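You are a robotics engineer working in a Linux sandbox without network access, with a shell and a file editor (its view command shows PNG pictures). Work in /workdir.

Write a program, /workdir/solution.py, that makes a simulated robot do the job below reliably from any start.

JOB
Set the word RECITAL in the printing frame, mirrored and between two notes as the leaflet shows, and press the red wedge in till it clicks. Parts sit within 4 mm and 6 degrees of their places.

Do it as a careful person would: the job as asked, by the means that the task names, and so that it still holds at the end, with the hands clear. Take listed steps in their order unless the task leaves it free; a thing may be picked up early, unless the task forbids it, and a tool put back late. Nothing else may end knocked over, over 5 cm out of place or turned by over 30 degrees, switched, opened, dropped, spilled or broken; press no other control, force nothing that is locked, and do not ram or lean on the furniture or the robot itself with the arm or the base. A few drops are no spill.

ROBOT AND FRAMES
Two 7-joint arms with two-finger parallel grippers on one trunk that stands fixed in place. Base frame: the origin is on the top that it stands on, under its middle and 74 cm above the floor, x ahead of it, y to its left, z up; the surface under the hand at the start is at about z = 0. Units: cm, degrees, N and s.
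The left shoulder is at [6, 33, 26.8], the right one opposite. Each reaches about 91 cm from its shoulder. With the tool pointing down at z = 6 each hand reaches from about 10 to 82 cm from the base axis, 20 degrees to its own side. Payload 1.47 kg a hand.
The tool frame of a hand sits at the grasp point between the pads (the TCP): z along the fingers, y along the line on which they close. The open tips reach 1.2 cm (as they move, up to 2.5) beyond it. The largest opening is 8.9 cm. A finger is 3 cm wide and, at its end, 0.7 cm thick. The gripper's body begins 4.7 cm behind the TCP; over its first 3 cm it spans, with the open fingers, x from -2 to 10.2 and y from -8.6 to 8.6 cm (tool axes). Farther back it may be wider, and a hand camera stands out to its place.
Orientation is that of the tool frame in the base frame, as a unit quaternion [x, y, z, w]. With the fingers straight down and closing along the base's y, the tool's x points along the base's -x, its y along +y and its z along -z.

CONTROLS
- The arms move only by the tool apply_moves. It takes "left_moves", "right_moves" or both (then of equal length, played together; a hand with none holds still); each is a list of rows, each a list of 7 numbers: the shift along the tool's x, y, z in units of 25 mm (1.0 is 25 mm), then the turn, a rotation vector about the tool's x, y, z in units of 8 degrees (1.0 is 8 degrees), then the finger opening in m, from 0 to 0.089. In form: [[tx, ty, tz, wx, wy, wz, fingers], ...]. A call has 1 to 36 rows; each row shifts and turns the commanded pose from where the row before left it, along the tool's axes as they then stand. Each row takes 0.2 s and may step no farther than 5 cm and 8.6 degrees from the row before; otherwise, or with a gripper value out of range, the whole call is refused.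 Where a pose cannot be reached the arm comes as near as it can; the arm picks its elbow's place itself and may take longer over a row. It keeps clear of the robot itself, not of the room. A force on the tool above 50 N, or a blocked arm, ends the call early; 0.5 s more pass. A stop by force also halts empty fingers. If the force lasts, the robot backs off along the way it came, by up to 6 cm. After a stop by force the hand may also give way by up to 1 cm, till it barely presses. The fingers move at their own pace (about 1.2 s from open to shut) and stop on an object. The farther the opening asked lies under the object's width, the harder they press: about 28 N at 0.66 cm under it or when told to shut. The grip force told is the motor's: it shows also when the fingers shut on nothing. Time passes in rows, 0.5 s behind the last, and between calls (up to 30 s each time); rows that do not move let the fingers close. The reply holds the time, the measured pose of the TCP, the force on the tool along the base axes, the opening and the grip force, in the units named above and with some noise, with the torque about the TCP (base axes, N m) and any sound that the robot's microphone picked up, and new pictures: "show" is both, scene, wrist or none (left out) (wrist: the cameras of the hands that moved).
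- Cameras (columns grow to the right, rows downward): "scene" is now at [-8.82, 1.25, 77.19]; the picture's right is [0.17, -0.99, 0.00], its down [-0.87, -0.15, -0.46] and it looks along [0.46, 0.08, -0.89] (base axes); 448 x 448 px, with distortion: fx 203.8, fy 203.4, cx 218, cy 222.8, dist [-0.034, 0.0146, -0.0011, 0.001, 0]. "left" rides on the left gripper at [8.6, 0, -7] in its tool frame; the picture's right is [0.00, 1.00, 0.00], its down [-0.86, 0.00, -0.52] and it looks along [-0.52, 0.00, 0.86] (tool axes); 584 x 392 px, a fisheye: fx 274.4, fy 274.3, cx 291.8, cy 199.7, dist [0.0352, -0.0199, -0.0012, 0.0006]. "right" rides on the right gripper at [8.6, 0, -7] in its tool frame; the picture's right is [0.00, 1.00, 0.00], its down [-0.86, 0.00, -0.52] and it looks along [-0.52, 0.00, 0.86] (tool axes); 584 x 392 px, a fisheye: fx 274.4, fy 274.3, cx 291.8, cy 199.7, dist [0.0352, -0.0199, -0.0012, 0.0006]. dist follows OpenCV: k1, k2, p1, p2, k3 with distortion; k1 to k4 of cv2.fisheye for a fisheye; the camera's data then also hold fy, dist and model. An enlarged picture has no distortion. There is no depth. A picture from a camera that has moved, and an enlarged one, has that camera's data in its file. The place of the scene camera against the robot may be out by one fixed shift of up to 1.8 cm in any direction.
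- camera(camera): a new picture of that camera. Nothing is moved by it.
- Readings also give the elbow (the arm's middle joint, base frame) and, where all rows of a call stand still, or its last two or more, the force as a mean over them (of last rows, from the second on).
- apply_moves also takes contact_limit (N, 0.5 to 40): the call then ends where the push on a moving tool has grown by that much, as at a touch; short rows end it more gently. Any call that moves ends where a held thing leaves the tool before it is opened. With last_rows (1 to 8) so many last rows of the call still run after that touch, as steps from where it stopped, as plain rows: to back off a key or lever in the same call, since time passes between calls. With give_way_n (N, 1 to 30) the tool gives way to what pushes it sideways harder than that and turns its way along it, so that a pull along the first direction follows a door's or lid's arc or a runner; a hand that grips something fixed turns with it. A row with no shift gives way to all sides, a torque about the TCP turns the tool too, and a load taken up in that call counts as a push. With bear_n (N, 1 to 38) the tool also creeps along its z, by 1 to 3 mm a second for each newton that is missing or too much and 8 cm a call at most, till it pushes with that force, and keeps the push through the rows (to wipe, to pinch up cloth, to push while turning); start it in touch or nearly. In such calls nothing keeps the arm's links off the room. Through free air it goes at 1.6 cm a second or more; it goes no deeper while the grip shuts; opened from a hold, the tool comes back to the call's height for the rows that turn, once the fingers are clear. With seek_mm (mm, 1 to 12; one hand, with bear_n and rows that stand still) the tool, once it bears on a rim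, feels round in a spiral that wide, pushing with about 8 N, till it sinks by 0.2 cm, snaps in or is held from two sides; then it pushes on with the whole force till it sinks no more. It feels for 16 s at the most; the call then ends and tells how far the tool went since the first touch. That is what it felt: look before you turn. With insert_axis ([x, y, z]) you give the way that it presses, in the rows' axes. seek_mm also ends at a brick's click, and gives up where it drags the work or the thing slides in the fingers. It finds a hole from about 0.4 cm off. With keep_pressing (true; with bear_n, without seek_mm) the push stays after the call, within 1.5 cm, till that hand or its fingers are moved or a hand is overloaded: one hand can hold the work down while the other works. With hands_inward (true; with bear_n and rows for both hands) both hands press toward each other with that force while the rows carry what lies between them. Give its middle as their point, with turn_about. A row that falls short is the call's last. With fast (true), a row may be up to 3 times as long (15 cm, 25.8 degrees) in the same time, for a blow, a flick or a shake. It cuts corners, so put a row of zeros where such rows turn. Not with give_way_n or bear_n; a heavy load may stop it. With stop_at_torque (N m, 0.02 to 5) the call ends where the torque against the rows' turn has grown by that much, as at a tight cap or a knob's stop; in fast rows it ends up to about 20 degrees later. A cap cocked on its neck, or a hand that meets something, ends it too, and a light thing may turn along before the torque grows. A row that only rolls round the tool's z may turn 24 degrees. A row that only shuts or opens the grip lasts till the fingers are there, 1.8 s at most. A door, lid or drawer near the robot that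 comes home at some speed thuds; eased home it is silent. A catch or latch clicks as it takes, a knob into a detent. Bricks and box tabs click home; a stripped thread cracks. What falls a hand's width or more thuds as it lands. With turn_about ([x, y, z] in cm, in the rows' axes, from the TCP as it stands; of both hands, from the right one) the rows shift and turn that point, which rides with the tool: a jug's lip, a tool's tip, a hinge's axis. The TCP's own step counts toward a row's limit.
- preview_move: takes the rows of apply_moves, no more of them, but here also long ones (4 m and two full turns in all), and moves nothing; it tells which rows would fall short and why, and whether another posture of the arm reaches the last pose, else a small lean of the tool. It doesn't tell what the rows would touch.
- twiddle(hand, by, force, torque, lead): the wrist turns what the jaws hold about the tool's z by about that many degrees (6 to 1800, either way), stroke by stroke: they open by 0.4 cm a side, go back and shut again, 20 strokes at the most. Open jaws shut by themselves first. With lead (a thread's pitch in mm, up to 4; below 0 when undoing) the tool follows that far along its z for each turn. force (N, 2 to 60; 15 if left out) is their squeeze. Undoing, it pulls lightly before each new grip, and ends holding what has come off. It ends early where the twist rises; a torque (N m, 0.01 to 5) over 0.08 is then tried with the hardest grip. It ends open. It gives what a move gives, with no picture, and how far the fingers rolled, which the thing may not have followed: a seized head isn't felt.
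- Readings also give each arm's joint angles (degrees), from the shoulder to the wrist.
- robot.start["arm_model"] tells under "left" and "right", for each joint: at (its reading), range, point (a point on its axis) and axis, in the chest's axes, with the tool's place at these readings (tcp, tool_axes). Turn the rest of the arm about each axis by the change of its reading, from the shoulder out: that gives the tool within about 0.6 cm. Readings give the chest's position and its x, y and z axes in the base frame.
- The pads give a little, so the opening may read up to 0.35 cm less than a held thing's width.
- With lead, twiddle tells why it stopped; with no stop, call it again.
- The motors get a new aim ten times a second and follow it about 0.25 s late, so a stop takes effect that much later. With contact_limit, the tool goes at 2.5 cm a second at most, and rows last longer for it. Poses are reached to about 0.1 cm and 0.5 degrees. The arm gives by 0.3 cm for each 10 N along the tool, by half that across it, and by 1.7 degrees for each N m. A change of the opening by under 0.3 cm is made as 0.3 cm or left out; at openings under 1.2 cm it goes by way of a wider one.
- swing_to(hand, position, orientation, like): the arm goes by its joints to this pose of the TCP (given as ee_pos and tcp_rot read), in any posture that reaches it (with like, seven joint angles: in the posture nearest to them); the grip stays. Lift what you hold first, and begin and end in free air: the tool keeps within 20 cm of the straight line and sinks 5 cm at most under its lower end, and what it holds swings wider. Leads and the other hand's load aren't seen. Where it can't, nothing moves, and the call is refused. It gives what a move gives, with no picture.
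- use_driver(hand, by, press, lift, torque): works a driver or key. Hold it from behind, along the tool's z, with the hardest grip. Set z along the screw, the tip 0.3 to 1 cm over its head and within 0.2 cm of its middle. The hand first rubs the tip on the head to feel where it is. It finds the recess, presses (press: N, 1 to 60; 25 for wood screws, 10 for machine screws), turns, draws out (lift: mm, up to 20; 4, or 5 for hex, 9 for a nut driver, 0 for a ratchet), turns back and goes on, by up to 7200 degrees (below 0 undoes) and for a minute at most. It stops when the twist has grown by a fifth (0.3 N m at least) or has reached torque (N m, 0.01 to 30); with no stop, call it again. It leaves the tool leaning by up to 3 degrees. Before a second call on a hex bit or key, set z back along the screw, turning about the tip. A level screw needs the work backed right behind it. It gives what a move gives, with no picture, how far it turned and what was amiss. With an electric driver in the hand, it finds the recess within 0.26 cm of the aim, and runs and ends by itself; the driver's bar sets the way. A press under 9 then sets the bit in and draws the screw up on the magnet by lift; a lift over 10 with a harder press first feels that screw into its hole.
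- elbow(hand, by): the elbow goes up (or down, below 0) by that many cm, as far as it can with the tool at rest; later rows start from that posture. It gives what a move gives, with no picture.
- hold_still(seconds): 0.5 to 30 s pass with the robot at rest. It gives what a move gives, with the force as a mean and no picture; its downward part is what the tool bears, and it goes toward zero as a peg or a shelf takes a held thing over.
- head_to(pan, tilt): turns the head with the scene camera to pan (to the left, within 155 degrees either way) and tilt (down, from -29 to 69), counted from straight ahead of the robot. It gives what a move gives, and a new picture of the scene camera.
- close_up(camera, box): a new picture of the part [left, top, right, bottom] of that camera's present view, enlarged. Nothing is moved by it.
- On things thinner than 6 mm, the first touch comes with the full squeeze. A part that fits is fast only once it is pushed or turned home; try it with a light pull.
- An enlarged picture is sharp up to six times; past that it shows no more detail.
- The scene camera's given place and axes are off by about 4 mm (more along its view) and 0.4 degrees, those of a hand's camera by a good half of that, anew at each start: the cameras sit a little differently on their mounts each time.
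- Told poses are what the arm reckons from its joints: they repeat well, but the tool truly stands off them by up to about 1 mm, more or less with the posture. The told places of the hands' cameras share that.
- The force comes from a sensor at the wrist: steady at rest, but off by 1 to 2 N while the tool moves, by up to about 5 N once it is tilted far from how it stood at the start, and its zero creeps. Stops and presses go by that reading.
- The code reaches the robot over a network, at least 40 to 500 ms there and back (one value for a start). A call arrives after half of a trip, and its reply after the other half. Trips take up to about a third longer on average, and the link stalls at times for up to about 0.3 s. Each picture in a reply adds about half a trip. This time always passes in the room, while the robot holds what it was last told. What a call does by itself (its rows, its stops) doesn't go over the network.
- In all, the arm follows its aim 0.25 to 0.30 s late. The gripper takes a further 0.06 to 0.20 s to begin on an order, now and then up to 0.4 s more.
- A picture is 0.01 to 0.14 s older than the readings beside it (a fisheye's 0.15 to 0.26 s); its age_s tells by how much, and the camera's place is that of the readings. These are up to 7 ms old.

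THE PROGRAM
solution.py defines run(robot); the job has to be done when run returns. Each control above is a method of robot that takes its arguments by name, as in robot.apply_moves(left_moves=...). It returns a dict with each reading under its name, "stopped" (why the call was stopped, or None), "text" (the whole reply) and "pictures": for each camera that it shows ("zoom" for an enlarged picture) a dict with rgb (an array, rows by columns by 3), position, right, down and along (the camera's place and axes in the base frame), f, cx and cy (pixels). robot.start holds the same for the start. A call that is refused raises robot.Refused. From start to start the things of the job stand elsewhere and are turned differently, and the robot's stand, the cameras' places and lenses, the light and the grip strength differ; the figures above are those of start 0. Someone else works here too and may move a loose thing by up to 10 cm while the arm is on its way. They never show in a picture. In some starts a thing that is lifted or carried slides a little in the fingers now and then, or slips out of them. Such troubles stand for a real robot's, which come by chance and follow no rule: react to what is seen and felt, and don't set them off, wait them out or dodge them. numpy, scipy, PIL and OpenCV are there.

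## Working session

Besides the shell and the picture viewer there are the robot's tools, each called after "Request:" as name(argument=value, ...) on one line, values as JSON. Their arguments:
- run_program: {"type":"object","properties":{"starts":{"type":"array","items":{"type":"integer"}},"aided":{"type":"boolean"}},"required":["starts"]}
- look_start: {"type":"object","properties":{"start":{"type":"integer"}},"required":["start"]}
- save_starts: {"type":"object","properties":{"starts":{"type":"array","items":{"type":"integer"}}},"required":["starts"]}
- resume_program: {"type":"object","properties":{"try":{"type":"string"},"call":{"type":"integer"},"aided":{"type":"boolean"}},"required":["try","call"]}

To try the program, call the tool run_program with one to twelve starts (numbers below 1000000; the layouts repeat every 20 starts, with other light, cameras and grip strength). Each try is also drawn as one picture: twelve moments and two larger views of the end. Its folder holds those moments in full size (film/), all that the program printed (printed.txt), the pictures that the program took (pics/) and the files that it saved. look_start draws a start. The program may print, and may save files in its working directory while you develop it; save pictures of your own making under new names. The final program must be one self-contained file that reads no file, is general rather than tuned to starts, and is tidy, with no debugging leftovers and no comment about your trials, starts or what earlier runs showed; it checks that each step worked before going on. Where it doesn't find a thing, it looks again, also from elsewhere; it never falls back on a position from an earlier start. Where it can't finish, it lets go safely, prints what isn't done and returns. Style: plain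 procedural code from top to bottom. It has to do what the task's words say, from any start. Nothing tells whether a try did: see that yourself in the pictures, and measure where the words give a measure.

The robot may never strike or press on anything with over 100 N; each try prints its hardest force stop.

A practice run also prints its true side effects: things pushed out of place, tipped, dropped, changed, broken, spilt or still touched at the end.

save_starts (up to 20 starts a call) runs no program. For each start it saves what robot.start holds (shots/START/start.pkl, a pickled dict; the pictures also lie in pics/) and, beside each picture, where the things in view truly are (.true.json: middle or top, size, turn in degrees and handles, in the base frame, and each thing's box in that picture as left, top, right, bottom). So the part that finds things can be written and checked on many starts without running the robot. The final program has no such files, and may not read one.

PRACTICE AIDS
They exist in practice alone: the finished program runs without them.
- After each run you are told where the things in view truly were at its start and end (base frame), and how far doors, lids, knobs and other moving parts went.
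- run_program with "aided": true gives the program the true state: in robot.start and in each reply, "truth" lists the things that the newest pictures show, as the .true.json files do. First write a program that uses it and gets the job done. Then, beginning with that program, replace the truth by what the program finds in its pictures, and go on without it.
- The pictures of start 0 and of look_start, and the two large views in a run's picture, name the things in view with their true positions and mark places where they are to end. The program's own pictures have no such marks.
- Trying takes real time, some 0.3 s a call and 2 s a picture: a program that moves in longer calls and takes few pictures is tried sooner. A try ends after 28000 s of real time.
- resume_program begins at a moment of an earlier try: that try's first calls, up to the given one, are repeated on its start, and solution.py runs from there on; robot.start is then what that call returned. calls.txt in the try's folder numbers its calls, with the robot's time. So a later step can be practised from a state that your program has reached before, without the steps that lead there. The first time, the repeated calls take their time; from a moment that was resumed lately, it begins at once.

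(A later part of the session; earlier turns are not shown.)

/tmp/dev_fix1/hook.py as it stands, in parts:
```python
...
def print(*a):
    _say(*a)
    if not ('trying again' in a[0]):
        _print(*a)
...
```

Request:
run_program(starts=[202,303,404,505,606,707,808,909,1010,1111])

```text
start 202: the program ran to its end; ended at 614 s after 415 calls; force stops 0; side effects: none; picture: runs/024_start202/film.png
truly, at the start (base frame, cm): printing frame middle [30.8, -2.7, 0.8], turned 179.0 degrees; music note block middle [39.0, 12.2, 1.8], turned -67.0 degrees; letter l block middle [22.5, -34.1, 1.8], turned 38.0 degrees; letter a block middle [40.3, 24.8, 1.8], turned 109.0 degrees; letter t block middle [16.2, 20.5, 1.2], turned 173.0 degrees; letter i block middle [34.5, 22.3, 1.8], turned -17.0 degrees; letter c block middle [42.3, -33.8, 1.8], turned 86.0 degrees; letter e block middle [39.8, -38.1, 1.8], turned -68.0 degrees; letter r block middle [27.1, 27.2, 1.8], turned 103.0 degrees; music note block middle [36.8, -21.8, 1.8], turned 95.0 degrees; red locking wedge middle [31.9, -22.5, 1.4], turned 55.0 degrees; second type board middle [33.5, -30.5, 0.3], turned -90.0 degrees; letter f block middle [33.5, 16.5, 1.8], turned -90.0 degrees; type setting leaflet middle [60.2, -8.2, 13.3], turned -102.0 degrees; first type board middle [33.5, 20.5, 0.3], turned -90.0 degrees; orange jotter middle [61.5, -61.5, 1.8], turned -95.0 degrees
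truly, at the end (base frame, cm): printing frame middle [30.8, -2.7, 0.8], turned 179.0 degrees; music note block middle [40.3, -3.4, 1.9], turned 179.0 degrees; letter l block middle [38.4, -3.3, 1.9], turned 179.0 degrees; letter a block middle [36.0, -3.3, 1.9], turned 179.0 degrees; letter t block middle [33.3, -3.3, 1.9], turned 179.0 degrees; letter i block middle [31.4, -3.3, 1.9], turned -1.0 degrees; letter c block middle [29.7, -3.2, 1.9], turned 179.0 degrees; letter e block middle [27.4, -3.2, 1.9], turned 179.0 degrees; letter r block middle [25.1, -3.1, 1.9], turned 179.0 degrees; music note block middle [23.0, -3.1, 1.9], turned 179.0 degrees; red locking wedge middle [21.2, -3.1, 2.4], turned -1.0 degrees
setting the L: the fingers did not close on it; trying again
Done: the row is set and the wedge has clicked.

start 303: the program ran to its end; ended at 655 s after 453 calls; force stops 0; side effects: none; picture: runs/024_start303/film.png
truly, at the start (base frame, cm): printing frame middle [25.1, -4.1, 0.8], turned 24.0 degrees; music note block middle [32.0, 31.5, 0.9], turned 78.0 degrees; letter l block middle [33.3, -21.1, 1.5], turned -49.0 degrees; letter a block middle [25.7, 16.1, 1.8], turned 65.0 degrees; letter t block middle [16.3, 19.6, 1.2], turned -175.0 degrees; letter i block middle [38.3, 30.0, 1.5], turned 132.0 degrees; letter c block middle [22.8, -25.8, 1.8], turned -80.0 degrees; letter e block middle [21.5, -41.0, 1.1], turned 11.0 degrees; letter r block middle [40.8, 10.2, 1.8], turned 101.0 degrees; music note block middle [39.3, -36.5, 1.8], turned 165.0 degrees; red locking wedge middle [29.3, -34.5, 1.4], turned 166.0 degrees; type setting leaflet middle [63.1, -6.9, 13.3], turned -88.0 degrees; second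 type board middle [34.1, -31.7, 0.3], turned -83.0 degrees; letter f block middle [34.2, 15.6, 1.8], turned -95.0 degrees; blue paint bottle middle [68.0, 23.1, 7.8], turned -68.0 degrees; first type board middle [34.6, 19.6, 0.3], turned -95.0 degrees
truly, at the end (base frame, cm): printing frame middle [25.1, -4.1, 0.8], turned 24.0 degrees; music note block middle [31.9, -0.5, 1.9], turned 24.0 degrees; letter l block middle [17.9, -6.8, 1.9], turned 24.0 degrees; letter a block middle [20.1, -5.8, 1.9], turned 24.0 degrees; letter t block middle [22.6, -4.7, 1.9], turned 24.0 degrees; letter i block middle [24.3, -4.0, 1.9], turned 24.0 degrees; letter c block middle [25.9, -3.2, 1.9], turned 24.0 degrees; letter e block middle [28.0, -2.3, 1.9], turned 24.0 degrees; letter r block middle [30.1, -1.4, 1.9], turned 24.0 degrees; music note block middle [16.2, -7.5, 1.9], turned 24.0 degrees; red locking wedge middle [33.6, 0.2, 2.4], turned 25.0 degrees
truly, parts that move: closet door slides from 0 (shut) to 880 (open) mm: 880 at the start, 880 to 880 on the way, 880 at the end
setting the T: the arm was stopped on its way: stopped (right hand): the held thing left the tool; the commanded pose is now the measured one; trying again
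Done: the row is set and the wedge has clicked.

start 404: the program ran to its end; ended at 591 s after 412 calls; force stops 0; side effects: none; picture: runs/024_start404/film.png
truly, at the start (base frame, cm): printing frame middle [28.8, -8.3, 0.8], turned -144.0 degrees; music note block middle [30.9, 15.2, 1.8], turned -111.0 degrees; letter l block middle [44.6, -43.7, 1.8], turned 147.0 degrees; letter a block middle [37.9, 7.6, 1.8], turned 87.0 degrees; letter t block middle [20.6, 22.3, 1.5], turned 47.0 degrees; letter i block middle [33.6, 22.9, 1.8], turned 32.0 degrees; letter c block middle [38.9, -29.8, 1.8], turned -125.0 degrees; letter e block middle [41.0, -38.8, 1.8], turned 107.0 degrees; letter r block middle [23.1, 9.3, 1.8], turned -95.0 degrees; music note block middle [27.4, -26.6, 1.2], turned -142.0 degrees; red locking wedge middle [25.1, -32.9, 1.4], turned -116.0 degrees; second type board middle [33.8, -37.5, 0.3], turned -86.0 degrees; type setting leaflet middle [61.1, -17.4, 13.3], turned -82.0 degrees; blue paint bottle middle [68.0, 18.1, 7.8], turned -68.0 degrees; letter f block middle [33.2, 10.6, 1.8], turned -92.0 degrees; yellow paint bottle middle [66.8, 26.3, 7.8], turned -82.0 degrees
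truly, at the end (base frame, cm): printing frame middle [28.8, -8.3, 0.8], turned -144.0 degrees; music note block middle [36.8, -3.1, 1.9], turned -144.0 degrees; letter l block middle [35.3, -4.2, 1.9], turned -144.0 degrees; letter a block middle [33.3, -5.6, 1.9], turned -144.0 degrees; letter t block middle [31.2, -7.3, 1.9], turned -144.0 degrees; letter i block middle [29.6, -8.3, 1.9], turned 36.0 degrees; letter c block middle [28.2, -9.4, 1.9], turned -144.0 degrees; letter e block middle [26.4, -10.7, 1.9], turned -144.0 degrees; letter r block middle [24.6, -12.1, 1.9], turned -144.0 degrees; music note block middle [22.9, -13.3, 1.9], turned -144.0 degrees; red locking wedge middle [21.4, -14.4, 2.4], turned -144.0 degrees
setting the I: the arm was stopped on its way: stopped (left hand): the held thing left the tool; the commanded pose is now the measured one; trying again
Done: the row is set and the wedge has clicked.

start 505: the program ran to its end; ended at 797 s after 485 calls; force stops 0; side effects: none; picture: runs/024_start505/film.png
truly, at the start (base frame, cm): printing frame middle [21.0, -4.3, 0.8], turned 56.0 degrees; music note block middle [21.0, 29.9, 1.8], turned -160.0 degrees; letter l block middle [23.6, -40.5, 1.7], turned -162.0 degrees; letter a block middle [29.9, 29.6, 1.8], turned 121.0 degrees; letter t block middle [3.1, 21.7, 1.2], turned -37.0 degrees; letter i block middle [18.3, 12.0, 1.8], turned 7.0 degrees; letter c block middle [25.2, -24.4, 1.8], turned 56.0 degrees; letter e block middle [18.3, -39.6, 1.8], turned -129.0 degrees; letter r block middle [29.0, 18.1, 1.8], turned 178.0 degrees; music note block middle [29.3, -34.8, 1.8], turned -151.0 degrees; red locking wedge middle [22.3,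 -34.2, 1.4], turned -49.0 degrees; closet door middle [-7.3, -76.6, 31.7], slid to 88.0 (shut 0.0, open 88.0); type setting leaflet middle [54.6, -12.0, 13.3], turned -90.0 degrees; blue paint bottle middle [58.0, 23.1, 7.8], turned -68.0 degrees; letter f block middle [23.5, 16.5, 1.8], turned -90.0 degrees; yellow paint bottle middle [56.8, 31.3, 7.8], turned -82.0 degrees
truly, at the end (base frame, cm): printing frame middle [21.0, -4.3, 0.8], turned 56.0 degrees; music note block middle [24.8, 2.4, 1.9], turned 56.0 degrees; letter l block middle [16.3, -10.3, 1.9], turned 56.0 degrees; letter a block middle [17.7, -8.4, 1.9], turned 56.0 degrees; letter t block middle [19.1, -6.1, 1.9], turned 56.0 degrees; letter i block middle [20.2, -4.5, 1.9], turned 56.0 degrees; letter c block middle [21.2, -3.1, 1.9], turned 56.0 degrees; letter e block middle [22.4, -1.3, 1.9], turned 56.0 degrees; letter r block middle [23.7, 0.7, 1.9], turned 56.0 degrees; music note block middle [15.2, -11.9, 1.9], turned 56.0 degrees; red locking wedge middle [25.9, 3.9, 2.4], turned -124.0 degrees
truly, parts that move: closet door slides from 0 (shut) to 880 (open) mm: 880 at the start, 880 to 880 on the way, 880 at the end
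setting the T: the arm found no way; trying again
Done: the row is set and the wedge has clicked.

start 606: the program ran to its end; ended at 1273 s after 871 calls; force stops 0; side effects: none; picture: runs/024_start606/film.png
truly, at the start (base frame, cm): printing frame middle [23.8, -5.2, 0.8], turned 95.0 degrees; music note block middle [30.1, 29.5, 1.8], turned 173.0 degrees; letter l block middle [39.9, -26.8, 1.8], turned -59.0 degrees; letter a block middle [38.0, 16.1, 1.8], turned -68.0 degrees; letter t block middle [17.2, 26.7, 1.8], turned -153.0 degrees; letter i block middle [35.5, 21.3, 1.8], turned -162.0 degrees; letter c block middle [21.1, -33.4, 1.8], turned -23.0 degrees; letter e block middle [34.5, -31.5, 1.8], turned -10.0 degrees; letter r block middle [24.6, 19.8, 1.8], turned 165.0 degrees; music note block middle [40.8, -19.3, 0.9], turned 33.0 degrees; red locking wedge middle [28.2, -22.8, 1.3], turned 97.0 degrees; type setting leaflet middle [59.1, -16.6, 13.3], turned -92.0 degrees; second type board middle [31.0, -32.4, 0.3], turned -83.0 degrees; blue paint bottle middle [63.0, 23.1, 7.8], turned -68.0 degrees; letter f block middle [30.4, 19.1, 1.8], turned -74.0 degrees; first type board middle [29.3, 22.9, 0.3], turned -74.0 degrees
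truly, at the end (base frame, cm): printing frame middle [23.9, -5.2, 0.8], turned 95.0 degrees; music note block middle [24.2, -14.7, 1.9], turned 95.0 degrees; letter l block middle [24.0, -12.9, 1.9], turned 95.0 degrees; letter a block middle [23.8, -10.5, 1.9], turned 95.0 degrees; letter t block middle [23.6, -7.8, 1.9], turned 95.0 degrees; letter i block middle [23.5, -5.9, 1.9], turned -85.0 degrees; letter c block middle [23.3, -4.1, 1.9], turned 95.0 degrees; letter e block middle [23.1, -1.9, 1.9], turned 95.0 degrees; letter r block middle [22.8, 0.4, 1.9], turned 95.0 degrees; music note block middle [22.6, 2.4, 1.9], turned 95.0 degrees; red locking wedge middle [22.5, 4.8, 2.3], turned 95.0 degrees
setting the wedge: it does not sit right; trying again
setting the wedge: its pose stays in doubt; trying again
setting the wedge: its pose stays in doubt; trying again
setting the wedge: its pose stays in doubt; trying again
setting the wedge: its pose stays in doubt; trying again
setting the wedge: its pose stays in doubt; trying again
setting the wedge: its pose stays in doubt; trying again
setting the wedge: its pose stays in doubt; trying again
setting the wedge: its pose stays in doubt; trying again
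setting the wedge: its pose stays in doubt; trying again
setting the wedge: its pose stays in doubt; trying again
setting the wedge: its pose stays in doubt; trying again
setting the wedge: its pose stays in doubt; trying again
setting the wedge: its pose stays in doubt; trying again
setting the wedge: its pose stays in doubt; trying again
setting the wedge: its pose stays in doubt; trying again
setting the wedge: its pose stays in doubt; trying again
setting the wedge: its pose stays in doubt; trying again
setting the wedge: its pose stays in doubt; trying again
Not done: setting the wedge did not succeed. Still to set: ['wedge']. The wedge has clicked: False.

start 707: the program ran to its end; ended at 700 s after 421 calls; force stops 0; side effects: none; picture: runs/024_start707/film.png
truly, at the start (base frame, cm): printing frame middle [25.6, -8.8, 0.8], turned -2.0 degrees; music note block middle [37.9, 14.3, 1.8], turned 110.0 degrees; letter l block middle [24.0, -27.0, 1.8], turned -163.0 degrees; letter a block middle [45.5, 19.7, 1.8], turned -73.0 degrees; letter t block middle [15.6, 21.6, 1.2], turned -18.0 degrees; letter i block middle [23.3, 13.0, 1.2], turned 16.0 degrees; letter c block middle [39.7, -29.8, 1.8], turned -32.0 degrees; letter e block middle [44.0, -40.1, 1.5], turned -121.0 degrees; letter r block middle [37.1, 30.6, 1.8], turned 154.0 degrees; music note block middle [39.7, -18.9, 0.9], turned -88.0 degrees; red locking wedge middle [30.6, -35.8, 1.4], turned -64.0 degrees; type setting leaflet middle [62.3, -12.8, 13.3], turned -94.0 degrees; second type board middle [35.4, -30.6, 0.3], turned -82.0 degrees; letter f block middle [36.9, 19.8, 1.8], turned -109.0 degrees; blue paint bottle middle [68.0, 23.1, 7.8],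 turned -68.0 degrees; first type board middle [38.2, 23.6, 0.3], turned -109.0 degrees
truly, at the end (base frame, cm): printing frame middle [25.6, -8.8, 0.8], turned -1.0 degrees; music note block middle [16.2, -8.0, 1.9], turned -1.0 degrees; letter l block middle [18.0, -8.1, 1.9], turned -1.0 degrees; letter a block middle [20.4, -8.2, 1.9], turned -1.0 degrees; letter t block middle [23.1, -8.2, 1.9], turned -1.0 degrees; letter i block middle [25.0, -8.3, 1.9], turned -1.0 degrees; letter c block middle [26.8, -8.3, 1.9], turned -1.0 degrees; letter e block middle [29.0, -8.4, 1.9], turned -1.0 degrees; letter r block middle [31.3, -8.4, 1.9], turned -1.0 degrees; music note block middle [33.4, -8.5, 1.9], turned -1.0 degrees; red locking wedge middle [35.2, -8.5, 2.4], turned -1.0 degrees
setting the note: the fingers met something; trying again
Done: the row is set and the wedge has clicked.

start 808: the program ran to its end; ended at 668 s after 464 calls; force stops 0; side effects: none; picture: runs/024_start808/film.png
truly, at the start (base frame, cm): printing frame middle [26.0, 19.0, 0.8], turned -88.0 degrees; music note block middle [37.1, 34.0, 0.9], turned -81.0 degrees; letter l block middle [33.1, 0.1, 1.8], turned 76.0 degrees; letter a block middle [36.7, 45.2, 1.8], turned 59.0 degrees; letter t block middle [6.3, 50.5, 1.2], turned 152.0 degrees; letter i block middle [35.3, 52.0, 1.8], turned 38.0 degrees; letter c block middle [20.0, -10.7, 1.8], turned 142.0 degrees; letter e block middle [41.0, -2.7, 1.4], turned -171.0 degrees; letter r block middle [17.9, 35.3, 1.6], turned 100.0 degrees; music note block middle [37.5, -11.6, 1.8], turned -54.0 degrees; red locking wedge middle [19.7, -4.9, 1.4], turned -174.0 degrees; type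 setting leaflet middle [57.4, 21.5, 13.3], turned -87.0 degrees; letter f block middle [28.5, 41.5, 1.8], turned -90.0 degrees; yellow paint bottle middle [61.8, 56.3, 7.8], turned -82.0 degrees; blue paint bottle middle [63.0, 48.1, 7.8], turned -68.0 degrees; first type board middle [28.5, 45.5, 0.3], turned -90.0 degrees
truly, at the end (base frame, cm): printing frame middle [26.0, 19.1, 0.8], turned -88.0 degrees; music note block middle [26.7, 11.4, 1.9], turned -88.0 degrees; letter l block middle [26.1, 26.8, 1.9], turned -88.0 degrees; letter a block middle [26.3, 24.4, 1.9], turned -88.0 degrees; letter t block middle [26.3, 21.7, 1.9], turned -88.0 degrees; letter i block middle [26.5, 19.8, 1.9], turned -88.0 degrees; letter c block middle [26.5, 18.0, 1.9], turned -88.0 degrees; letter e block middle [26.6, 15.8, 1.9], turned -88.0 degrees; letter r block middle [26.7, 13.5, 1.9], turned -88.0 degrees; music note block middle [26.1, 28.6, 1.9], turned -88.0 degrees; red locking wedge middle [26.9, 9.6, 2.4], turned -88.0 degrees; closet door middle [-2.3, -51.6, 31.7], slid to 88.0 (shut 0.0, open 88.0)
truly, parts that move: closet door slides from 0 (shut) to 880 (open) mm: 880 at the start, 880 to 880 on the way, 880 at the end
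Done: the row is set and the wedge has clicked.

start 909: the program ran to its end; ended at 771 s after 473 calls; force stops 0; side effects: none; picture: runs/024_start909/film.png
truly, at the start (base frame, cm): printing frame middle [32.4, -5.1, 0.8], turned -159.0 degrees; music note block middle [40.2, 26.2, 1.8], turned 27.0 degrees; letter l block middle [37.3, -35.5, 1.8], turned 37.0 degrees; letter a block middle [45.7, 18.0, 1.6], turned -68.0 degrees; letter t block middle [17.9, 33.3, 1.2], turned 109.0 degrees; letter i block middle [38.9, 19.8, 1.8], turned 91.0 degrees; letter c block middle [44.8, -34.4, 1.8], turned 96.0 degrees; letter e block middle [30.0, -30.9, 1.8], turned -161.0 degrees; letter r block middle [24.0, 13.7, 1.8], turned 178.0 degrees; music note block middle [26.5, -19.0, 1.2], turned -114.0 degrees; red locking wedge middle [29.6, -26.2, 1.4], turned -37.0 degrees; type setting leaflet middle [60.9, -8.2, 13.3], turned -91.0 degrees; letter f block middle [33.8, 15.6, 1.8], turned -94.0 degrees; first type board middle [34.0, 19.6, 0.3], turned -94.0 degrees; blue paint bottle middle [68.0, 23.1, 7.8], turned -68.0 degrees; second type board middle [33.3, -31.7, 0.3], turned -75.0 degrees
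truly, at the end (base frame, cm): printing frame middle [32.4, -5.1, 0.8], turned -159.0 degrees; music note block middle [41.5, -2.2, 1.9], turned -159.0 degrees; letter l block middle [39.7, -2.9, 1.9], turned -159.0 degrees; letter a block middle [37.5, -3.7, 1.9], turned -159.0 degrees; letter t block middle [35.0, -4.7, 1.9], turned -159.0 degrees; letter i block middle [33.2, -5.3, 1.9], turned 21.0 degrees; letter c block middle [31.6, -6.0, 1.9], turned -159.0 degrees; letter e block middle [29.5, -6.8, 1.9], turned -159.0 degrees; letter r block middle [27.4, -7.6, 1.9], turned -159.0 degrees; music note block middle [25.4, -8.4, 1.9], turned -159.0 degrees; red locking wedge middle [23.7, -9.0, 2.4], turned 20.0 degrees
setting the T: the arm found no way; trying again
setting the T: the arm found no way; trying again
setting the T: the arm found no way; trying again
Done: the row is set and the wedge has clicked.

start 1010: the program ran to its end; ended at 764 s after 401 calls; force stops 0; side effects: none; picture: runs/024_start1010/film.png
truly, at the start (base frame, cm): printing frame middle [27.9, -6.3, 0.8], turned 149.0 degrees; music note block middle [37.0, 21.7, 1.8], turned 149.0 degrees; letter l block middle [36.7, -37.0, 1.8], turned 139.0 degrees; letter a block middle [45.0, 17.0, 1.7], turned -140.0 degrees; letter t block middle [16.0, 22.1, 1.2], turned -103.0 degrees; letter i block middle [45.3, 29.5, 1.6], turned 80.0 degrees; letter c block middle [42.6, -21.2, 1.8], turned -131.0 degrees; letter e block middle [45.0, -36.5, 1.7], turned 93.0 degrees; letter r block middle [21.4, 13.6, 1.5], turned 86.0 degrees; music note block middle [25.6, -24.3, 1.8], turned 173.0 degrees; red locking wedge middle [26.1, -32.5, 2.3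], turned -87.0 degrees; letter f block middle [33.5, 16.5, 1.8], turned -90.0 degrees; second type board middle [33.1, -28.2, 0.3], turned -87.0 degrees; type setting leaflet middle [61.1, -8.6, 13.3], turned -90.0 degrees; first type board middle [33.5, 20.5, 0.3], turned -90.0 degrees; blue paint bottle middle [68.0, 23.1, 7.8], turned -68.0 degrees
truly, at the end (base frame, cm): printing frame middle [27.9, -6.3, 0.8], turned 149.0 degrees; music note block middle [35.8, -11.7, 1.9], turned 149.0 degrees; letter l block middle [34.2, -10.7, 1.9], turned 149.0 degrees; letter a block middle [32.1, -9.5, 1.9], turned 149.0 degrees; letter t block middle [29.8, -8.1, 1.9], turned 149.0 degrees; letter i block middle [28.2, -7.1, 1.9], turned -31.0 degrees; letter c block middle [26.7, -6.2, 1.9], turned 149.0 degrees; letter e block middle [24.8, -5.0, 1.9], turned 149.0 degrees; letter r block middle [22.9, -3.8, 1.9], turned 149.0 degrees; music note block middle [21.1, -2.7, 1.9], turned 149.0 degrees; red locking wedge middle [19.5, -1.7, 2.4], turned -32.0 degrees
setting the note: the fingers did not close on it; trying again
Done: the row is set and the wedge has clicked.

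start 1111: the program ran to its end; ended at 638 s after 398 calls; force stops 0; side effects: none; picture: runs/024_start1111/film.png
truly, at the start (base frame, cm): printing frame middle [27.2, -3.5, 0.8], turned 55.0 degrees; music note block middle [29.4, 27.4, 1.8], turned -16.0 degrees; letter l block middle [26.6, -26.1, 1.8], turned 171.0 degrees; letter a block middle [43.8, 18.2, 1.8], turned 11.0 degrees; letter t block middle [16.9, 21.1, 1.2], turned -13.0 degrees; letter i block middle [30.4, 12.6, 1.8], turned -48.0 degrees; letter c block middle [39.2, -21.5, 1.8], turned 162.0 degrees; letter e block middle [33.1, -41.0, 1.2], turned 39.0 degrees; letter r block middle [22.2, 11.5, 1.6], turned -20.0 degrees; music note block middle [44.5, -29.2, 1.8], turned -176.0 degrees; red locking wedge middle [28.7, -32.9, 1.4], turned -161.0 degrees; type setting leaflet middle [59.4, -4.6, 13.3], turned -93.0 degrees; letter f block middle [33.8, 16.8, 1.8], turned -87.0 degrees; second type board middle [34.4, -27.2, 0.3], turned -87.0 degrees; first type board middle [33.5, 20.8, 0.3], turned -87.0 degrees; blue paint bottle middle [68.0, 23.1, 7.8], turned -68.0 degrees
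truly, at the end (base frame, cm): printing frame middle [27.2, -3.5, 0.8], turned 55.0 degrees; music note block middle [31.2, 3.1, 1.9], turned 55.0 degrees; letter l block middle [22.4, -9.5, 1.9], turned 55.0 degrees; letter a block middle [23.8, -7.5, 1.9], turned 55.0 degrees; letter t block middle [25.3, -5.3, 1.9], turned 55.0 degrees; letter i block middle [26.4, -3.8, 1.9], turned 55.0 degrees; letter c block middle [27.4, -2.3, 1.9], turned 55.0 degrees; letter e block middle [28.7, -0.5, 1.9], turned 55.0 degrees; letter r block middle [30.0, 1.4, 1.9], turned 55.0 degrees; music note block middle [21.3, -11.0, 1.9], turned 55.0 degrees; red locking wedge middle [32.2, 4.6, 2.4], turned -125.0 degrees
setting the C: the fingers did not close on it; trying again
Done: the row is set and the wedge has clicked.
```

```bash
cd /workdir; D=runs/024_start606; head -3 $D/calls.txt | cut -c1-200; ls $D/pics | grep png | wc -l; grep -n -E "close_up|camera" $D/calls.txt | awk 'NR>62 && NR<100' | cut -c1-130; ls $D/pics | grep png | sort -n | sed -n '66,104p' | tr '\n' ' '
```

```text
1 2.5 s apply_moves
2 4.7 s apply_moves
3 6.6 s apply_moves
199
328:328 535.3 s close_up
337:337 552.2 s camera
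338:338 552.5 s close_up
349:349 569.8 s close_up
356:356 580.4 s close_up
359:359 584.8 s close_up
366:366 596.3 s close_up
373:373 606.6 s close_up
377:377 611.2 s close_up
399:399 649.2 s close_up
408:408 663.6 s camera
409:409 663.9 s close_up
416:416 673.1 s close_up
419:419 677.2 s close_up
422:422 681.4 s close_up
428:428 691.8 s camera
429:429 692.1 s close_up
430:430 692.9 s close_up
433:433 696.0 s close_up
437:437 701.8 s close_up
441:441 707.2 s close_up
445:445 712.3 s close_up
449:449 717.8 s close_up
453:453 723.1 s close_up
458:458 729.9 s camera
461:461 733.8 s close_up
465:465 739.0 s close_up
469:469 744.5 s close_up
473:473 749.7 s close_up
477:477 755.2 s close_up
480:480 759.5 s camera
484:484 764.8 s close_up
488:488 770.2 s close_up
492:492 775.4 s close_up
496:496 780.9 s close_up
500:500 786.1 s close_up
505:505 793.0 s camera
373_zoom.png 383_left.png 384_zoom.png 395_zoom.png 403_zoom.png 406_zoom.png 413_zoom.png 420_zoom.png 425_zoom.png 448_zoom.png 457_left.png 458_zoom.png 465_zoom.png 469_zoom.png 472_zoom.png 478_right.png 479_zoom.png 480_zoom.png 483_zoom.png 487_zoom.png 491_zoom.png 495_zoom.png 500_zoom.png 504_zoom.png 509_right.png 512_zoom.png 516_zoom.png 520_zoom.png 524_zoom.png 529_zoom.png 532_right.png 536_zoom.png 540_zoom.png 544_zoom.png 548_zoom.png 552_zoom.png 557_right.png 561_zoom.png 565_zoom.png 
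```

```bash
cd /workdir; cat > /tmp/m.py <<'P'
import cv2,sys,numpy as np
D=sys.argv[1];ims=[]
for n in sys.argv[2:]:
    im=cv2.imread(f'{D}/pics/{n}.png');im=cv2.resize(im,(330,330));cv2.putText(im,n,(4,18),0,0.6,(0,255,255),2);ims.append(im)
while len(ims)%4: ims.append(ims[0]*0)
cv2.imwrite('v/a.png',np.vstack([np.hstack(ims[i:i+4]) for i in range(0,len(ims),4)]))
P
python3 /tmp/m.py runs/024_start606 448_zoom 458_zoom 465_zoom 469_zoom 472_zoom 479_zoom 480_zoom 483_zoom 487_zoom 491_zoom 495_zoom 500_zoom; sed -n '405,432p' runs/024_start606/calls.txt | cut -c1-160
```

```text
405 660.6 s swing_to
406 662.2 s swing_to
407 663.4 s hold_still
408 663.6 s camera
409 663.9 s close_up
410 665.0 s apply_moves
411 665.1 s preview_move
412 667.6 s apply_moves
413 669.8 s apply_moves
414 671.5 s apply_moves
415 673.0 s apply_moves
416 673.1 s close_up
417 675.9 s swing_to
418 677.1 s hold_still
419 677.2 s close_up
420 680.1 s swing_to
421 681.2 s hold_still
422 681.4 s close_up
423 685.3 s swing_to
424 686.5 s hold_still
425 688.6 s swing_to
426 690.5 s swing_to
427 691.7 s hold_still
428 691.8 s camera
429 692.1 s close_up
430 692.9 s close_up
431 694.6 s swing_to
432 695.8 s hold_still
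```

View /workdir/v/a.png

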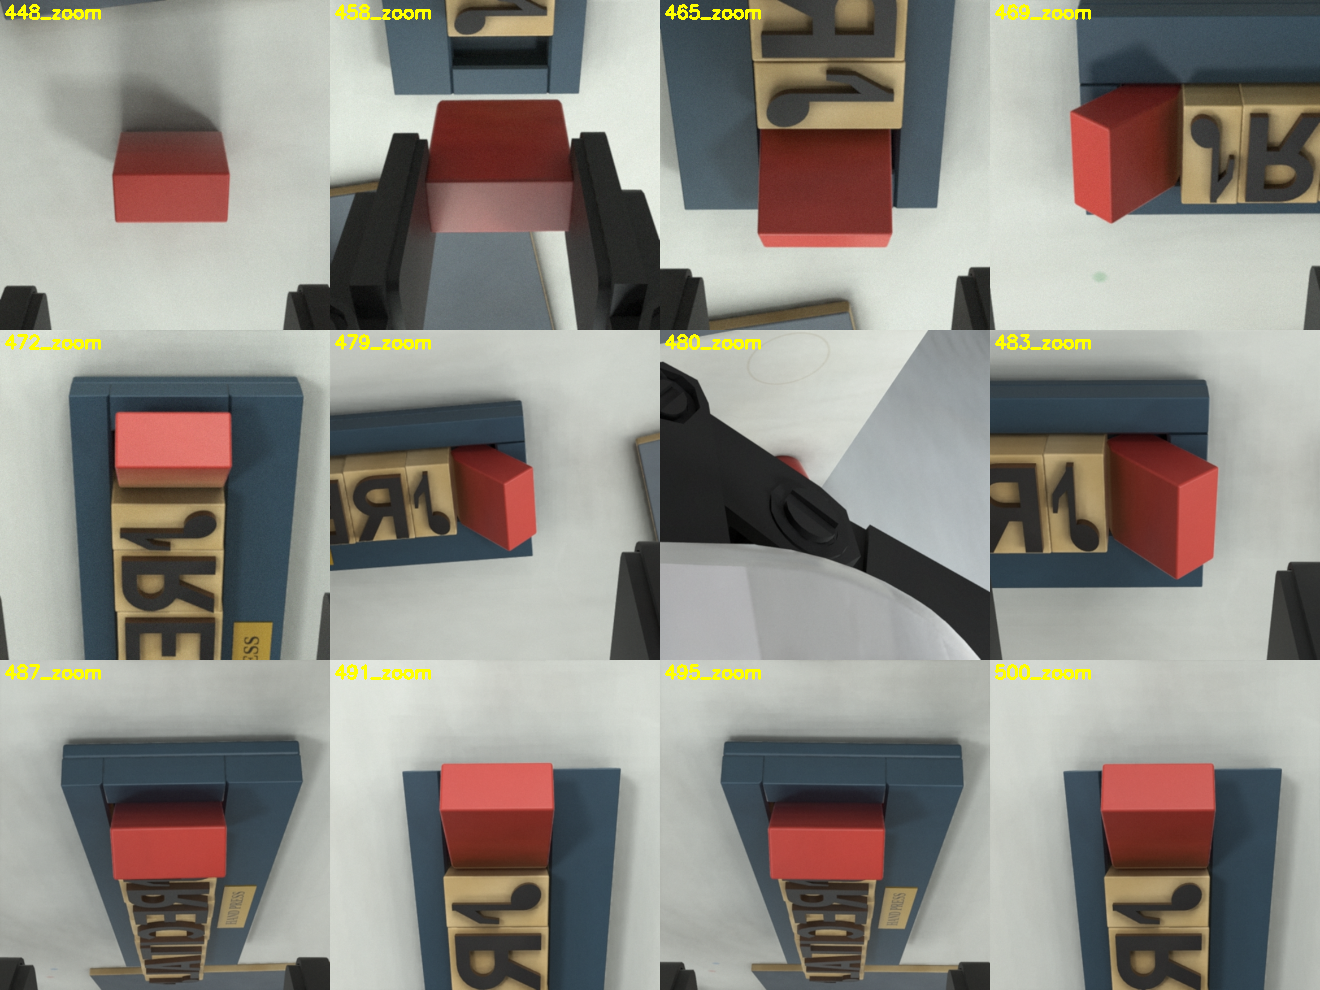

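```bash
cd /workdir; cat > dev/exp_press.py <<'P'
import numpy as np
from scipy.spatial.transform import Rotation
def run(robot):
    s=robot.start
    hand='left' if s['left_ee_pos'][2]<s['right_ee_pos'][2] else 'right'
    def wedge():
        r=robot.close_up(camera=hand,box=[200,120,384,304])
        return [(t['centre'],t['yaw'],t['tilt']) for t in r.get('truth',[]) if 'wedge' in t['name']]
    print(hand,s[hand+'_ee_pos'],s[hand+'_wrist_force'],s[hand+'_grip_width'],s[hand+'_finger_force'],wedge())
    R=Rotation.from_quat(s[hand+'_tcp_rot']).as_matrix()
    for i in range(14):
        sh=np.array([0,0,-0.12])@R/2.5
        r=robot.apply_moves(**{hand+'_moves':[[*sh.tolist(),0,0,0,0.022],[0]*6+[0.022],[0]*6+[0.022]]})
        heard=[l for l in r['text'].split('\n') if 'heard' in l]
        print(r[hand+'_ee_pos'],r[hand+'_wrist_force'],r[hand+'_ft_torque'],r[hand+'_grip_width'],r['stopped'],heard,wedge())
        if heard or r['stopped']: break
P
cp dev/exp_press.py solution.py
```

```text
(no output)
```

Request:
resume_program(try="024_start606", call=413, aided=true)

```text
start 606: the program ran to its end; ended at 692 s after 29 calls; force stops 0; side effects: type wedge is still touched; picture: runs/025_start606/film.png
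truly, at the start (base frame, cm): printing frame middle [23.8, -5.2, 0.8], turned 95.0 degrees; music note block middle [30.1, 29.5, 1.8], turned 173.0 degrees; letter l block middle [39.9, -26.8, 1.8], turned -59.0 degrees; letter a block middle [38.0, 16.1, 1.8], turned -68.0 degrees; letter t block middle [17.2, 26.7, 1.8], turned -153.0 degrees; letter i block middle [35.5, 21.3, 1.8], turned -162.0 degrees; letter c block middle [21.1, -33.4, 1.8], turned -23.0 degrees; letter e block middle [34.5, -31.5, 1.8], turned -10.0 degrees; letter r block middle [24.6, 19.8, 1.8], turned 165.0 degrees; music note block middle [40.8, -19.3, 0.9], turned 33.0 degrees; red locking wedge middle [28.2, -22.8, 1.3], turned 97.0 degrees; type setting leaflet middle [59.1, -16.6, 13.3], turned -92.0 degrees; second type board middle [31.0, -32.4, 0.3], turned -83.0 degrees; blue paint bottle middle [63.0, 23.1, 7.8], turned -68.0 degrees; letter f block middle [30.4, 19.1, 1.8], turned -74.0 degrees; first type board middle [29.3, 22.9, 0.3], turned -74.0 degrees
truly, at the end (base frame, cm): printing frame middle [23.9, -5.2, 0.8], turned 95.0 degrees; music note block middle [24.2, -14.7, 1.9], turned 95.0 degrees; letter l block middle [24.0, -12.9, 1.9], turned 95.0 degrees; letter a block middle [23.8, -10.5, 1.9], turned 95.0 degrees; letter t block middle [23.6, -7.9, 1.9], turned 95.0 degrees; letter i block middle [23.5, -6.0, 1.9], turned -85.0 degrees; letter c block middle [23.3, -4.3, 1.9], turned 95.0 degrees; letter e block middle [23.1, -2.1, 1.9], turned 95.0 degrees; letter r block middle [22.9, 0.1, 1.9], turned 95.0 degrees; music note block middle [22.7, 2.2, 1.9], turned 95.0 degrees; red locking wedge middle [22.6, 3.8, 2.4], turned 95.0 degrees; letter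 f block middle [30.4, 19.1, 1.8], turned -74.0 degrees; first type board middle [29.3, 22.9, 0.3], turned -74.0 degrees; second type board middle [31.0, -32.4, 0.3], turned -83.0 degrees; type setting leaflet middle [59.1, -16.6, 13.3], turned -92.0 degrees; blue paint bottle middle [63.0, 23.1, 7.8], turned -68.0 degrees
left [22.47, 4.09, 5.96] [-0.4, 1.6, -0.4] 3.2 25.6 [([22.5, 4.0, 2.7], 95.0, 0)]
[22.47, 4.09, 5.85] [-0.3, 1.0, 0.2] [0.08, -0.04, 0.03] 3.2 None [] [([22.5, 4.0, 2.6], 95.0, 0)]
[22.48, 4.08, 5.77] [-0.9, 1.6, 2.1] [0.12, -0.03, 0.02] 3.2 None [] [([22.5, 4.0, 2.5], 95.0, 0)]
[22.46, 4.09, 5.65] [-0.2, 1.0, 1.9] [0.07, 0.02, 0.03] 3.2 None [] [([22.5, 4.0, 2.4], 95.0, 0)]
[22.46, 4.06, 5.65] [-0.2, 3.3, 4.8] [0.14, -0.02, 0.01] 3.2 None [] [([22.5, 4.0, 2.4], 95.0, 0)]
[22.47, 4.05, 5.65] [-2.8, 2.9, 8.6] [0.12, -0.09, 0.03] 3.2 None [] [([22.5, 4.0, 2.4], 95.0, 0)]
[22.46, 4.01, 5.65] [-3.6, 3.5, 10.9] [0.14, -0.08, 0.02] 3.2 None [] [([22.5, 3.9, 2.4], 95.0, 0)]
[22.47, 3.98, 5.65] [-4.0, 4.5, 13.3] [0.16, -0.12, 0.03] 3.2 None [] [([22.5, 3.9, 2.4], 95.0, 0)]
[22.47, 3.97, 5.64] [-4.9, 5.2, 18.3] [0.21, -0.15, 0.04] 3.2 None [] [([22.5, 3.9, 2.4], 95.0, 0)]
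[22.49, 3.97, 5.63] [-5.5, 6.4, 20.7] [0.21, -0.04, 0.07] 3.2 None [] [([22.5, 3.9, 2.4], 95.0, 0)]
[22.5, 3.96, 5.63] [-6.4, 7.3, 23.7] [0.24, 0.04, 0.09] 3.2 None [] [([22.5, 3.9, 2.4], 95.0, 0)]
[22.5, 3.95, 5.63] [-7.3, 8.7, 27.1] [0.27, 0.03, 0.01] 3.2 None [] [([22.5, 3.9, 2.4], 95.0, 0)]
[22.51, 3.92, 5.61] [-7.4, 9.5, 29.2] [0.21, 0.13, 0.01] 3.2 None [] [([22.6, 3.9, 2.4], 95.0, 1)]
[22.52, 3.85, 5.52] [-8.1, 8.5, 30.9] [0.17, 0.18, 0.01] 3.2 None [] [([22.6, 3.8, 2.4], 95.0, 2)]
[22.54, 3.8, 5.39] [-8.3, 8.2, 31.1] [0.2, 0.2, 0.02] 3.2 None [] [([22.6, 3.8, 2.4], 95.0, 2)]
```

```bash
cd /workdir; cp /tmp/final_v1.py solution.py
```

```text
(no output)
```

```bash
cd /workdir; cat > /tmp/a.py <<'P'
import pickle,glob,numpy as np
np.set_printoptions(precision=2,suppress=True,linewidth=200)
allf=[];blocks={}
for d in sorted(glob.glob('runs/01[3-9]*')+glob.glob('runs/02[0-2]*')):
    try: log=pickle.load(open(d+'/log.pkl','rb'))
    except Exception: continue
    fr=None;seq=[]
    for e in log:
        T=e['now'].get('truth') or []
        f=[t for t in T if 'frame' in t['name']]
        if f: fr=f[0]
        if not fr: continue
        a=np.radians(fr['yaw']);R=np.array([[np.cos(a),-np.sin(a)],[np.sin(a),np.cos(a)]])
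        for t in T:
            if 'wedge' in t['name']:
                l=(np.array(t['centre'][:2])-fr['centre'][:2])@R
                if abs(l[0]-9.5)<1.5 and abs(l[1]-0.5)<1 and t['centre'][2]<3:
                    v=(round(l[0],2),round(l[1],2),t['centre'][2],t['tilt'])
                    if not seq or seq[-1]!=v: seq.append(v)
    if seq:
        print(d[5:],[tuple(float(x) for x in s) for s in seq])
        if seq[-1][2]==2.4: allf.append(seq[-1][:2])
print(np.mean(allf,0),np.std(allf,0))
P
python3 /tmp/a.py; grep -h -E "lowered" runs/017*/diag.txt runs/018*/diag.txt | awk '$0 ~ /z 5\./' | sed -E 's/ +/ /g' | head -14; python3 -c "
import json;d=json.load(open('shots/6/pics/000_scene.true.json'));print([t for t in (d if isinstance(d,list) else d['things']) if 'frame' in t['name'] or 'wedge' in t['name']])"
```

```text
013_start1 [(9.55, 0.38, 2.5, 0.0), (9.56, 0.47, 2.4, 0.0)]
013_start2 [(9.59, 0.57, 2.5, 0.0), (9.59, 0.57, 2.4, 0.0)]
014_start15 [(9.55, 0.45, 2.5, 0.0), (9.55, 0.45, 2.4, 0.0)]
014_start4 [(9.57, 0.59, 2.5, 0.0), (9.57, 0.59, 2.4, 0.0)]
014_start5 [(9.54, 0.52, 2.5, 0.0), (9.54, 0.52, 2.4, 0.0)]
014_start7 [(9.59, 0.47, 2.5, 0.0), (9.49, 0.47, 2.4, 0.0)]
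014_start8 [(9.53, 0.57, 2.5, 0.0), (9.53, 0.57, 2.4, 0.0)]
014_start9 [(9.48, 0.43, 2.5, 0.0), (9.52, 0.52, 2.4, 0.0)]
017_start10 [(9.35, 0.37, 2.5, 0.0), (9.57, 0.38, 2.4, 0.0)]
017_start19 [(9.3, 0.48, 2.5, 0.0), (9.52, 0.53, 2.4, 0.0)]
017_start3 [(9.55, 0.56, 2.5, 0.0), (9.55, 0.56, 2.4, 0.0)]
017_start6 [(9.59, 0.57, 2.5, 0.0), (9.59, 0.57, 2.4, 0.0)]
018_start11 [(9.34, 0.44, 2.5, 0.0), (9.5, 0.55, 2.4, 0.0)]
018_start12 [(9.33, 0.42, 2.5, 0.0), (9.61, 0.47, 2.4, 0.0)]
018_start13 [(9.56, 0.44, 2.5, 0.0), (9.51, 0.53, 2.4, 0.0)]
018_start14 [(9.56, 0.47, 2.5, 0.0), (9.56, 0.47, 2.4, 0.0)]
018_start16 [(9.57, 0.59, 2.5, 0.0), (9.51, 0.5, 2.4, 0.0)]
018_start17 [(9.52, 0.53, 2.5, 0.0), (9.52, 0.53, 2.4, 0.0)]
018_start18 [(9.55, 0.53, 2.5, 0.0), (9.55, 0.53, 2.4, 0.0)]
018_start28 [(9.32, 0.47, 2.5, 0.0), (9.53, 0.57, 2.4, 0.0)]
019_start46 [(9.59, 0.57, 2.5, 0.0), (9.59, 0.57, 2.4, 0.0)]
019_start53 [(9.51, 0.53, 2.5, 0.0), (9.51, 0.53, 2.4, 0.0)]
020_start51 [(9.5, 0.55, 2.5, 0.0), (9.5, 0.55, 2.4, 0.0)]
021_start42 [(9.59, 0.57, 2.5, 0.0), (9.59, 0.57, 2.4, 0.0)]
021_start44 [(9.57, 0.59, 2.5, 0.0), (9.57, 0.59, 2.4, 0.0)]
021_start45 [(9.54, 0.52, 2.5, 0.0), (9.54, 0.52, 2.4, 0.0)]
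021_start47 [(9.59, 0.53, 2.5, 0.0), (9.59, 0.53, 2.4, 0.0)]
021_start49 [(9.52, 0.52, 2.5, 0.0), (9.52, 0.52, 2.4, 0.0)]
022_start41 [(9.37, 0.6, 2.5, 0.0), (9.56, 0.47, 2.4, 0.0)]
[9.55 0.52] [0.03 0.05]
[362 531] lowered True [0.04 0.02 0.07] z 5.79 [-0.4, -0.4, -0.2]
[370 586] lowered True [ 0.12 -0.06 0.06] z 5.67 [-0.5, 0.3, -0.4]
[429 658] lowered True [0.09 0. 0.08] z 5.62 [-0.9, -0.3, 0.7]
[479 786] lowered True [0.19 0.08 0.1 ] z 5.77 [0.6, 0.8, 0.6]
[336 542] lowered True [ 0.09 -0.01 0.01] z 5.63 [0.2, 0.3, 0.1]
[404 600] lowered True [0.13 0.02 0.06] z 5.76 [0.5, -0.2, 1.0]
[346 496] lowered True [ 0.09 -0. 0.04] z 5.70 [-0.7, -1.3, 2.1]
[388 568] lowered True [0.04 0.03 0.1 ] z 5.79 [0.3, 0.5, 0.1]
[365 585] lowered True [ 0.14 -0.02 0.03] z 5.67 [0.2, -0.5, 0.7]
[385 570] lowered True [0.09 0.03 0.09] z 5.65 [-0.2, 0.0, 0.8]
[387 553] lowered True [0.14 0.04 0.02] z 5.62 [-1.1, 1.1, 0.9]
[619 854] lowered True [0.13 0.02 0.07] z 5.77 [-1.6, 1.6, 1.1]
[416 706] lowered True [ 0.08 -0.04 0.08] z 5.70 [0.0, -0.3, 0.5]
[{'name': 'printing frame', 'centre': [23.9, -5.1, 0.8], 'size': [23.1, 6.9, 1.6], 'yaw': 95.0, 'tilt': 0, 'foot_top_z': [0.0, 1.6], 'box': [191, 216, 257, 243]}, {'name': 'red locking wedge', 'centre': [28.2, -22.7, 1.3], 'size': [1.6, 3.2, 3.4], 'yaw': 97.0, 'tilt': 75, 'foot_top_z': [-0.2, 2.7], 'box': [263, 209, 276, 221]}]
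```

```bash
cd /workdir; cat > /tmp/a.py <<'P'
import pickle,glob,numpy as np
np.set_printoptions(precision=2,suppress=True,linewidth=200)
rows=[];sizes={}
for d in sorted(glob.glob('runs/01[7-9]*')+glob.glob('runs/02[0-2]*')):
    try: log=pickle.load(open(d+'/log.pkl','rb'))
    except Exception: continue
    if 'Done' not in open(d+'/diag.txt').read(): continue
    T=log[-1]['now'].get('truth') or []
    for e in log:
        f=[t for t in e['now'].get('truth') or [] if 'frame' in t['name']]
        if f: fr=f[0]
    a=np.radians(fr['yaw']);R=np.array([[np.cos(a),-np.sin(a)],[np.sin(a),np.cos(a)]])
    seen={}
    for e in log[-10:]:
        for t in e['now'].get('truth') or []:
            if 'block' in t['name'] or 'wedge' in t['name']:
                l=(np.array(t['centre'][:2])-fr['centre'][:2])@R;sizes[t['name']]=t['size']
                if abs(l[1]-0.5)<1 and abs(l[0])<11: seen[t['name']+str(l[0]>0 if 'note' in t['name'] else '')]=l
    if len(seen)==10: rows.append(sorted([v.tolist() for v in seen.values()]))
r=np.array(rows);print(r.shape);print('mean',r[:,:,0].mean(0));print('min ',r[:,:,0].min(0));print('max ',r[:,:,0].max(0));print('y',r[:,:,1].mean(0))
w=np.array([1.7,2,2.8,2.6,1.2,2.3,2.2,2.4,1.7,1.6]);print('tight',-10.35+np.cumsum(w)-w/2);print('from right',10.35-20.5+np.cumsum(w)-w/2);print(sizes)
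P
python3 /tmp/a.py; ls start0/pics; python3 -c "
import cv2;im=cv2.imread('start0/pics/000_scene.png');print(im.shape)"
```

```text
(21, 10, 2)
mean [-9.51 -7.66 -5.25 -2.55 -0.65  1.1   3.32  5.63  7.71  9.55]
min  [-9.59 -7.75 -5.33 -2.6  -0.7   1.02  3.26  5.57  7.61  9.5 ]
max  [-9.42 -7.59 -5.17 -2.48 -0.61  1.18  3.39  5.69  7.79  9.61]
y [0.5  0.5  0.51 0.51 0.5  0.52 0.51 0.52 0.52 0.53]
tight [-9.5  -7.65 -5.25 -2.55 -0.65  1.1   3.35  5.65  7.7   9.35]
from right [-9.3  -7.45 -5.05 -2.35 -0.45  1.3   3.55  5.85  7.9   9.55]
{'music note block': [1.7, 3.4, 2.3], 'letter l block': [2.0, 3.4, 2.3], 'letter a block': [2.8, 3.4, 2.3], 'letter t block': [2.6, 3.4, 2.3], 'letter i block': [1.2, 3.4, 2.3], 'letter c block': [2.3, 3.4, 2.3], 'letter e block': [2.2, 3.4, 2.3], 'letter r block': [2.4, 3.4, 2.3], 'red locking wedge': [1.6, 3.2, 3.4], 'letter f block': [1.8, 3.4, 2.3]}
000_left.json
000_left.png
000_right.json
000_right.png
000_scene.json
000_scene.png
(448, 448, 3)
```

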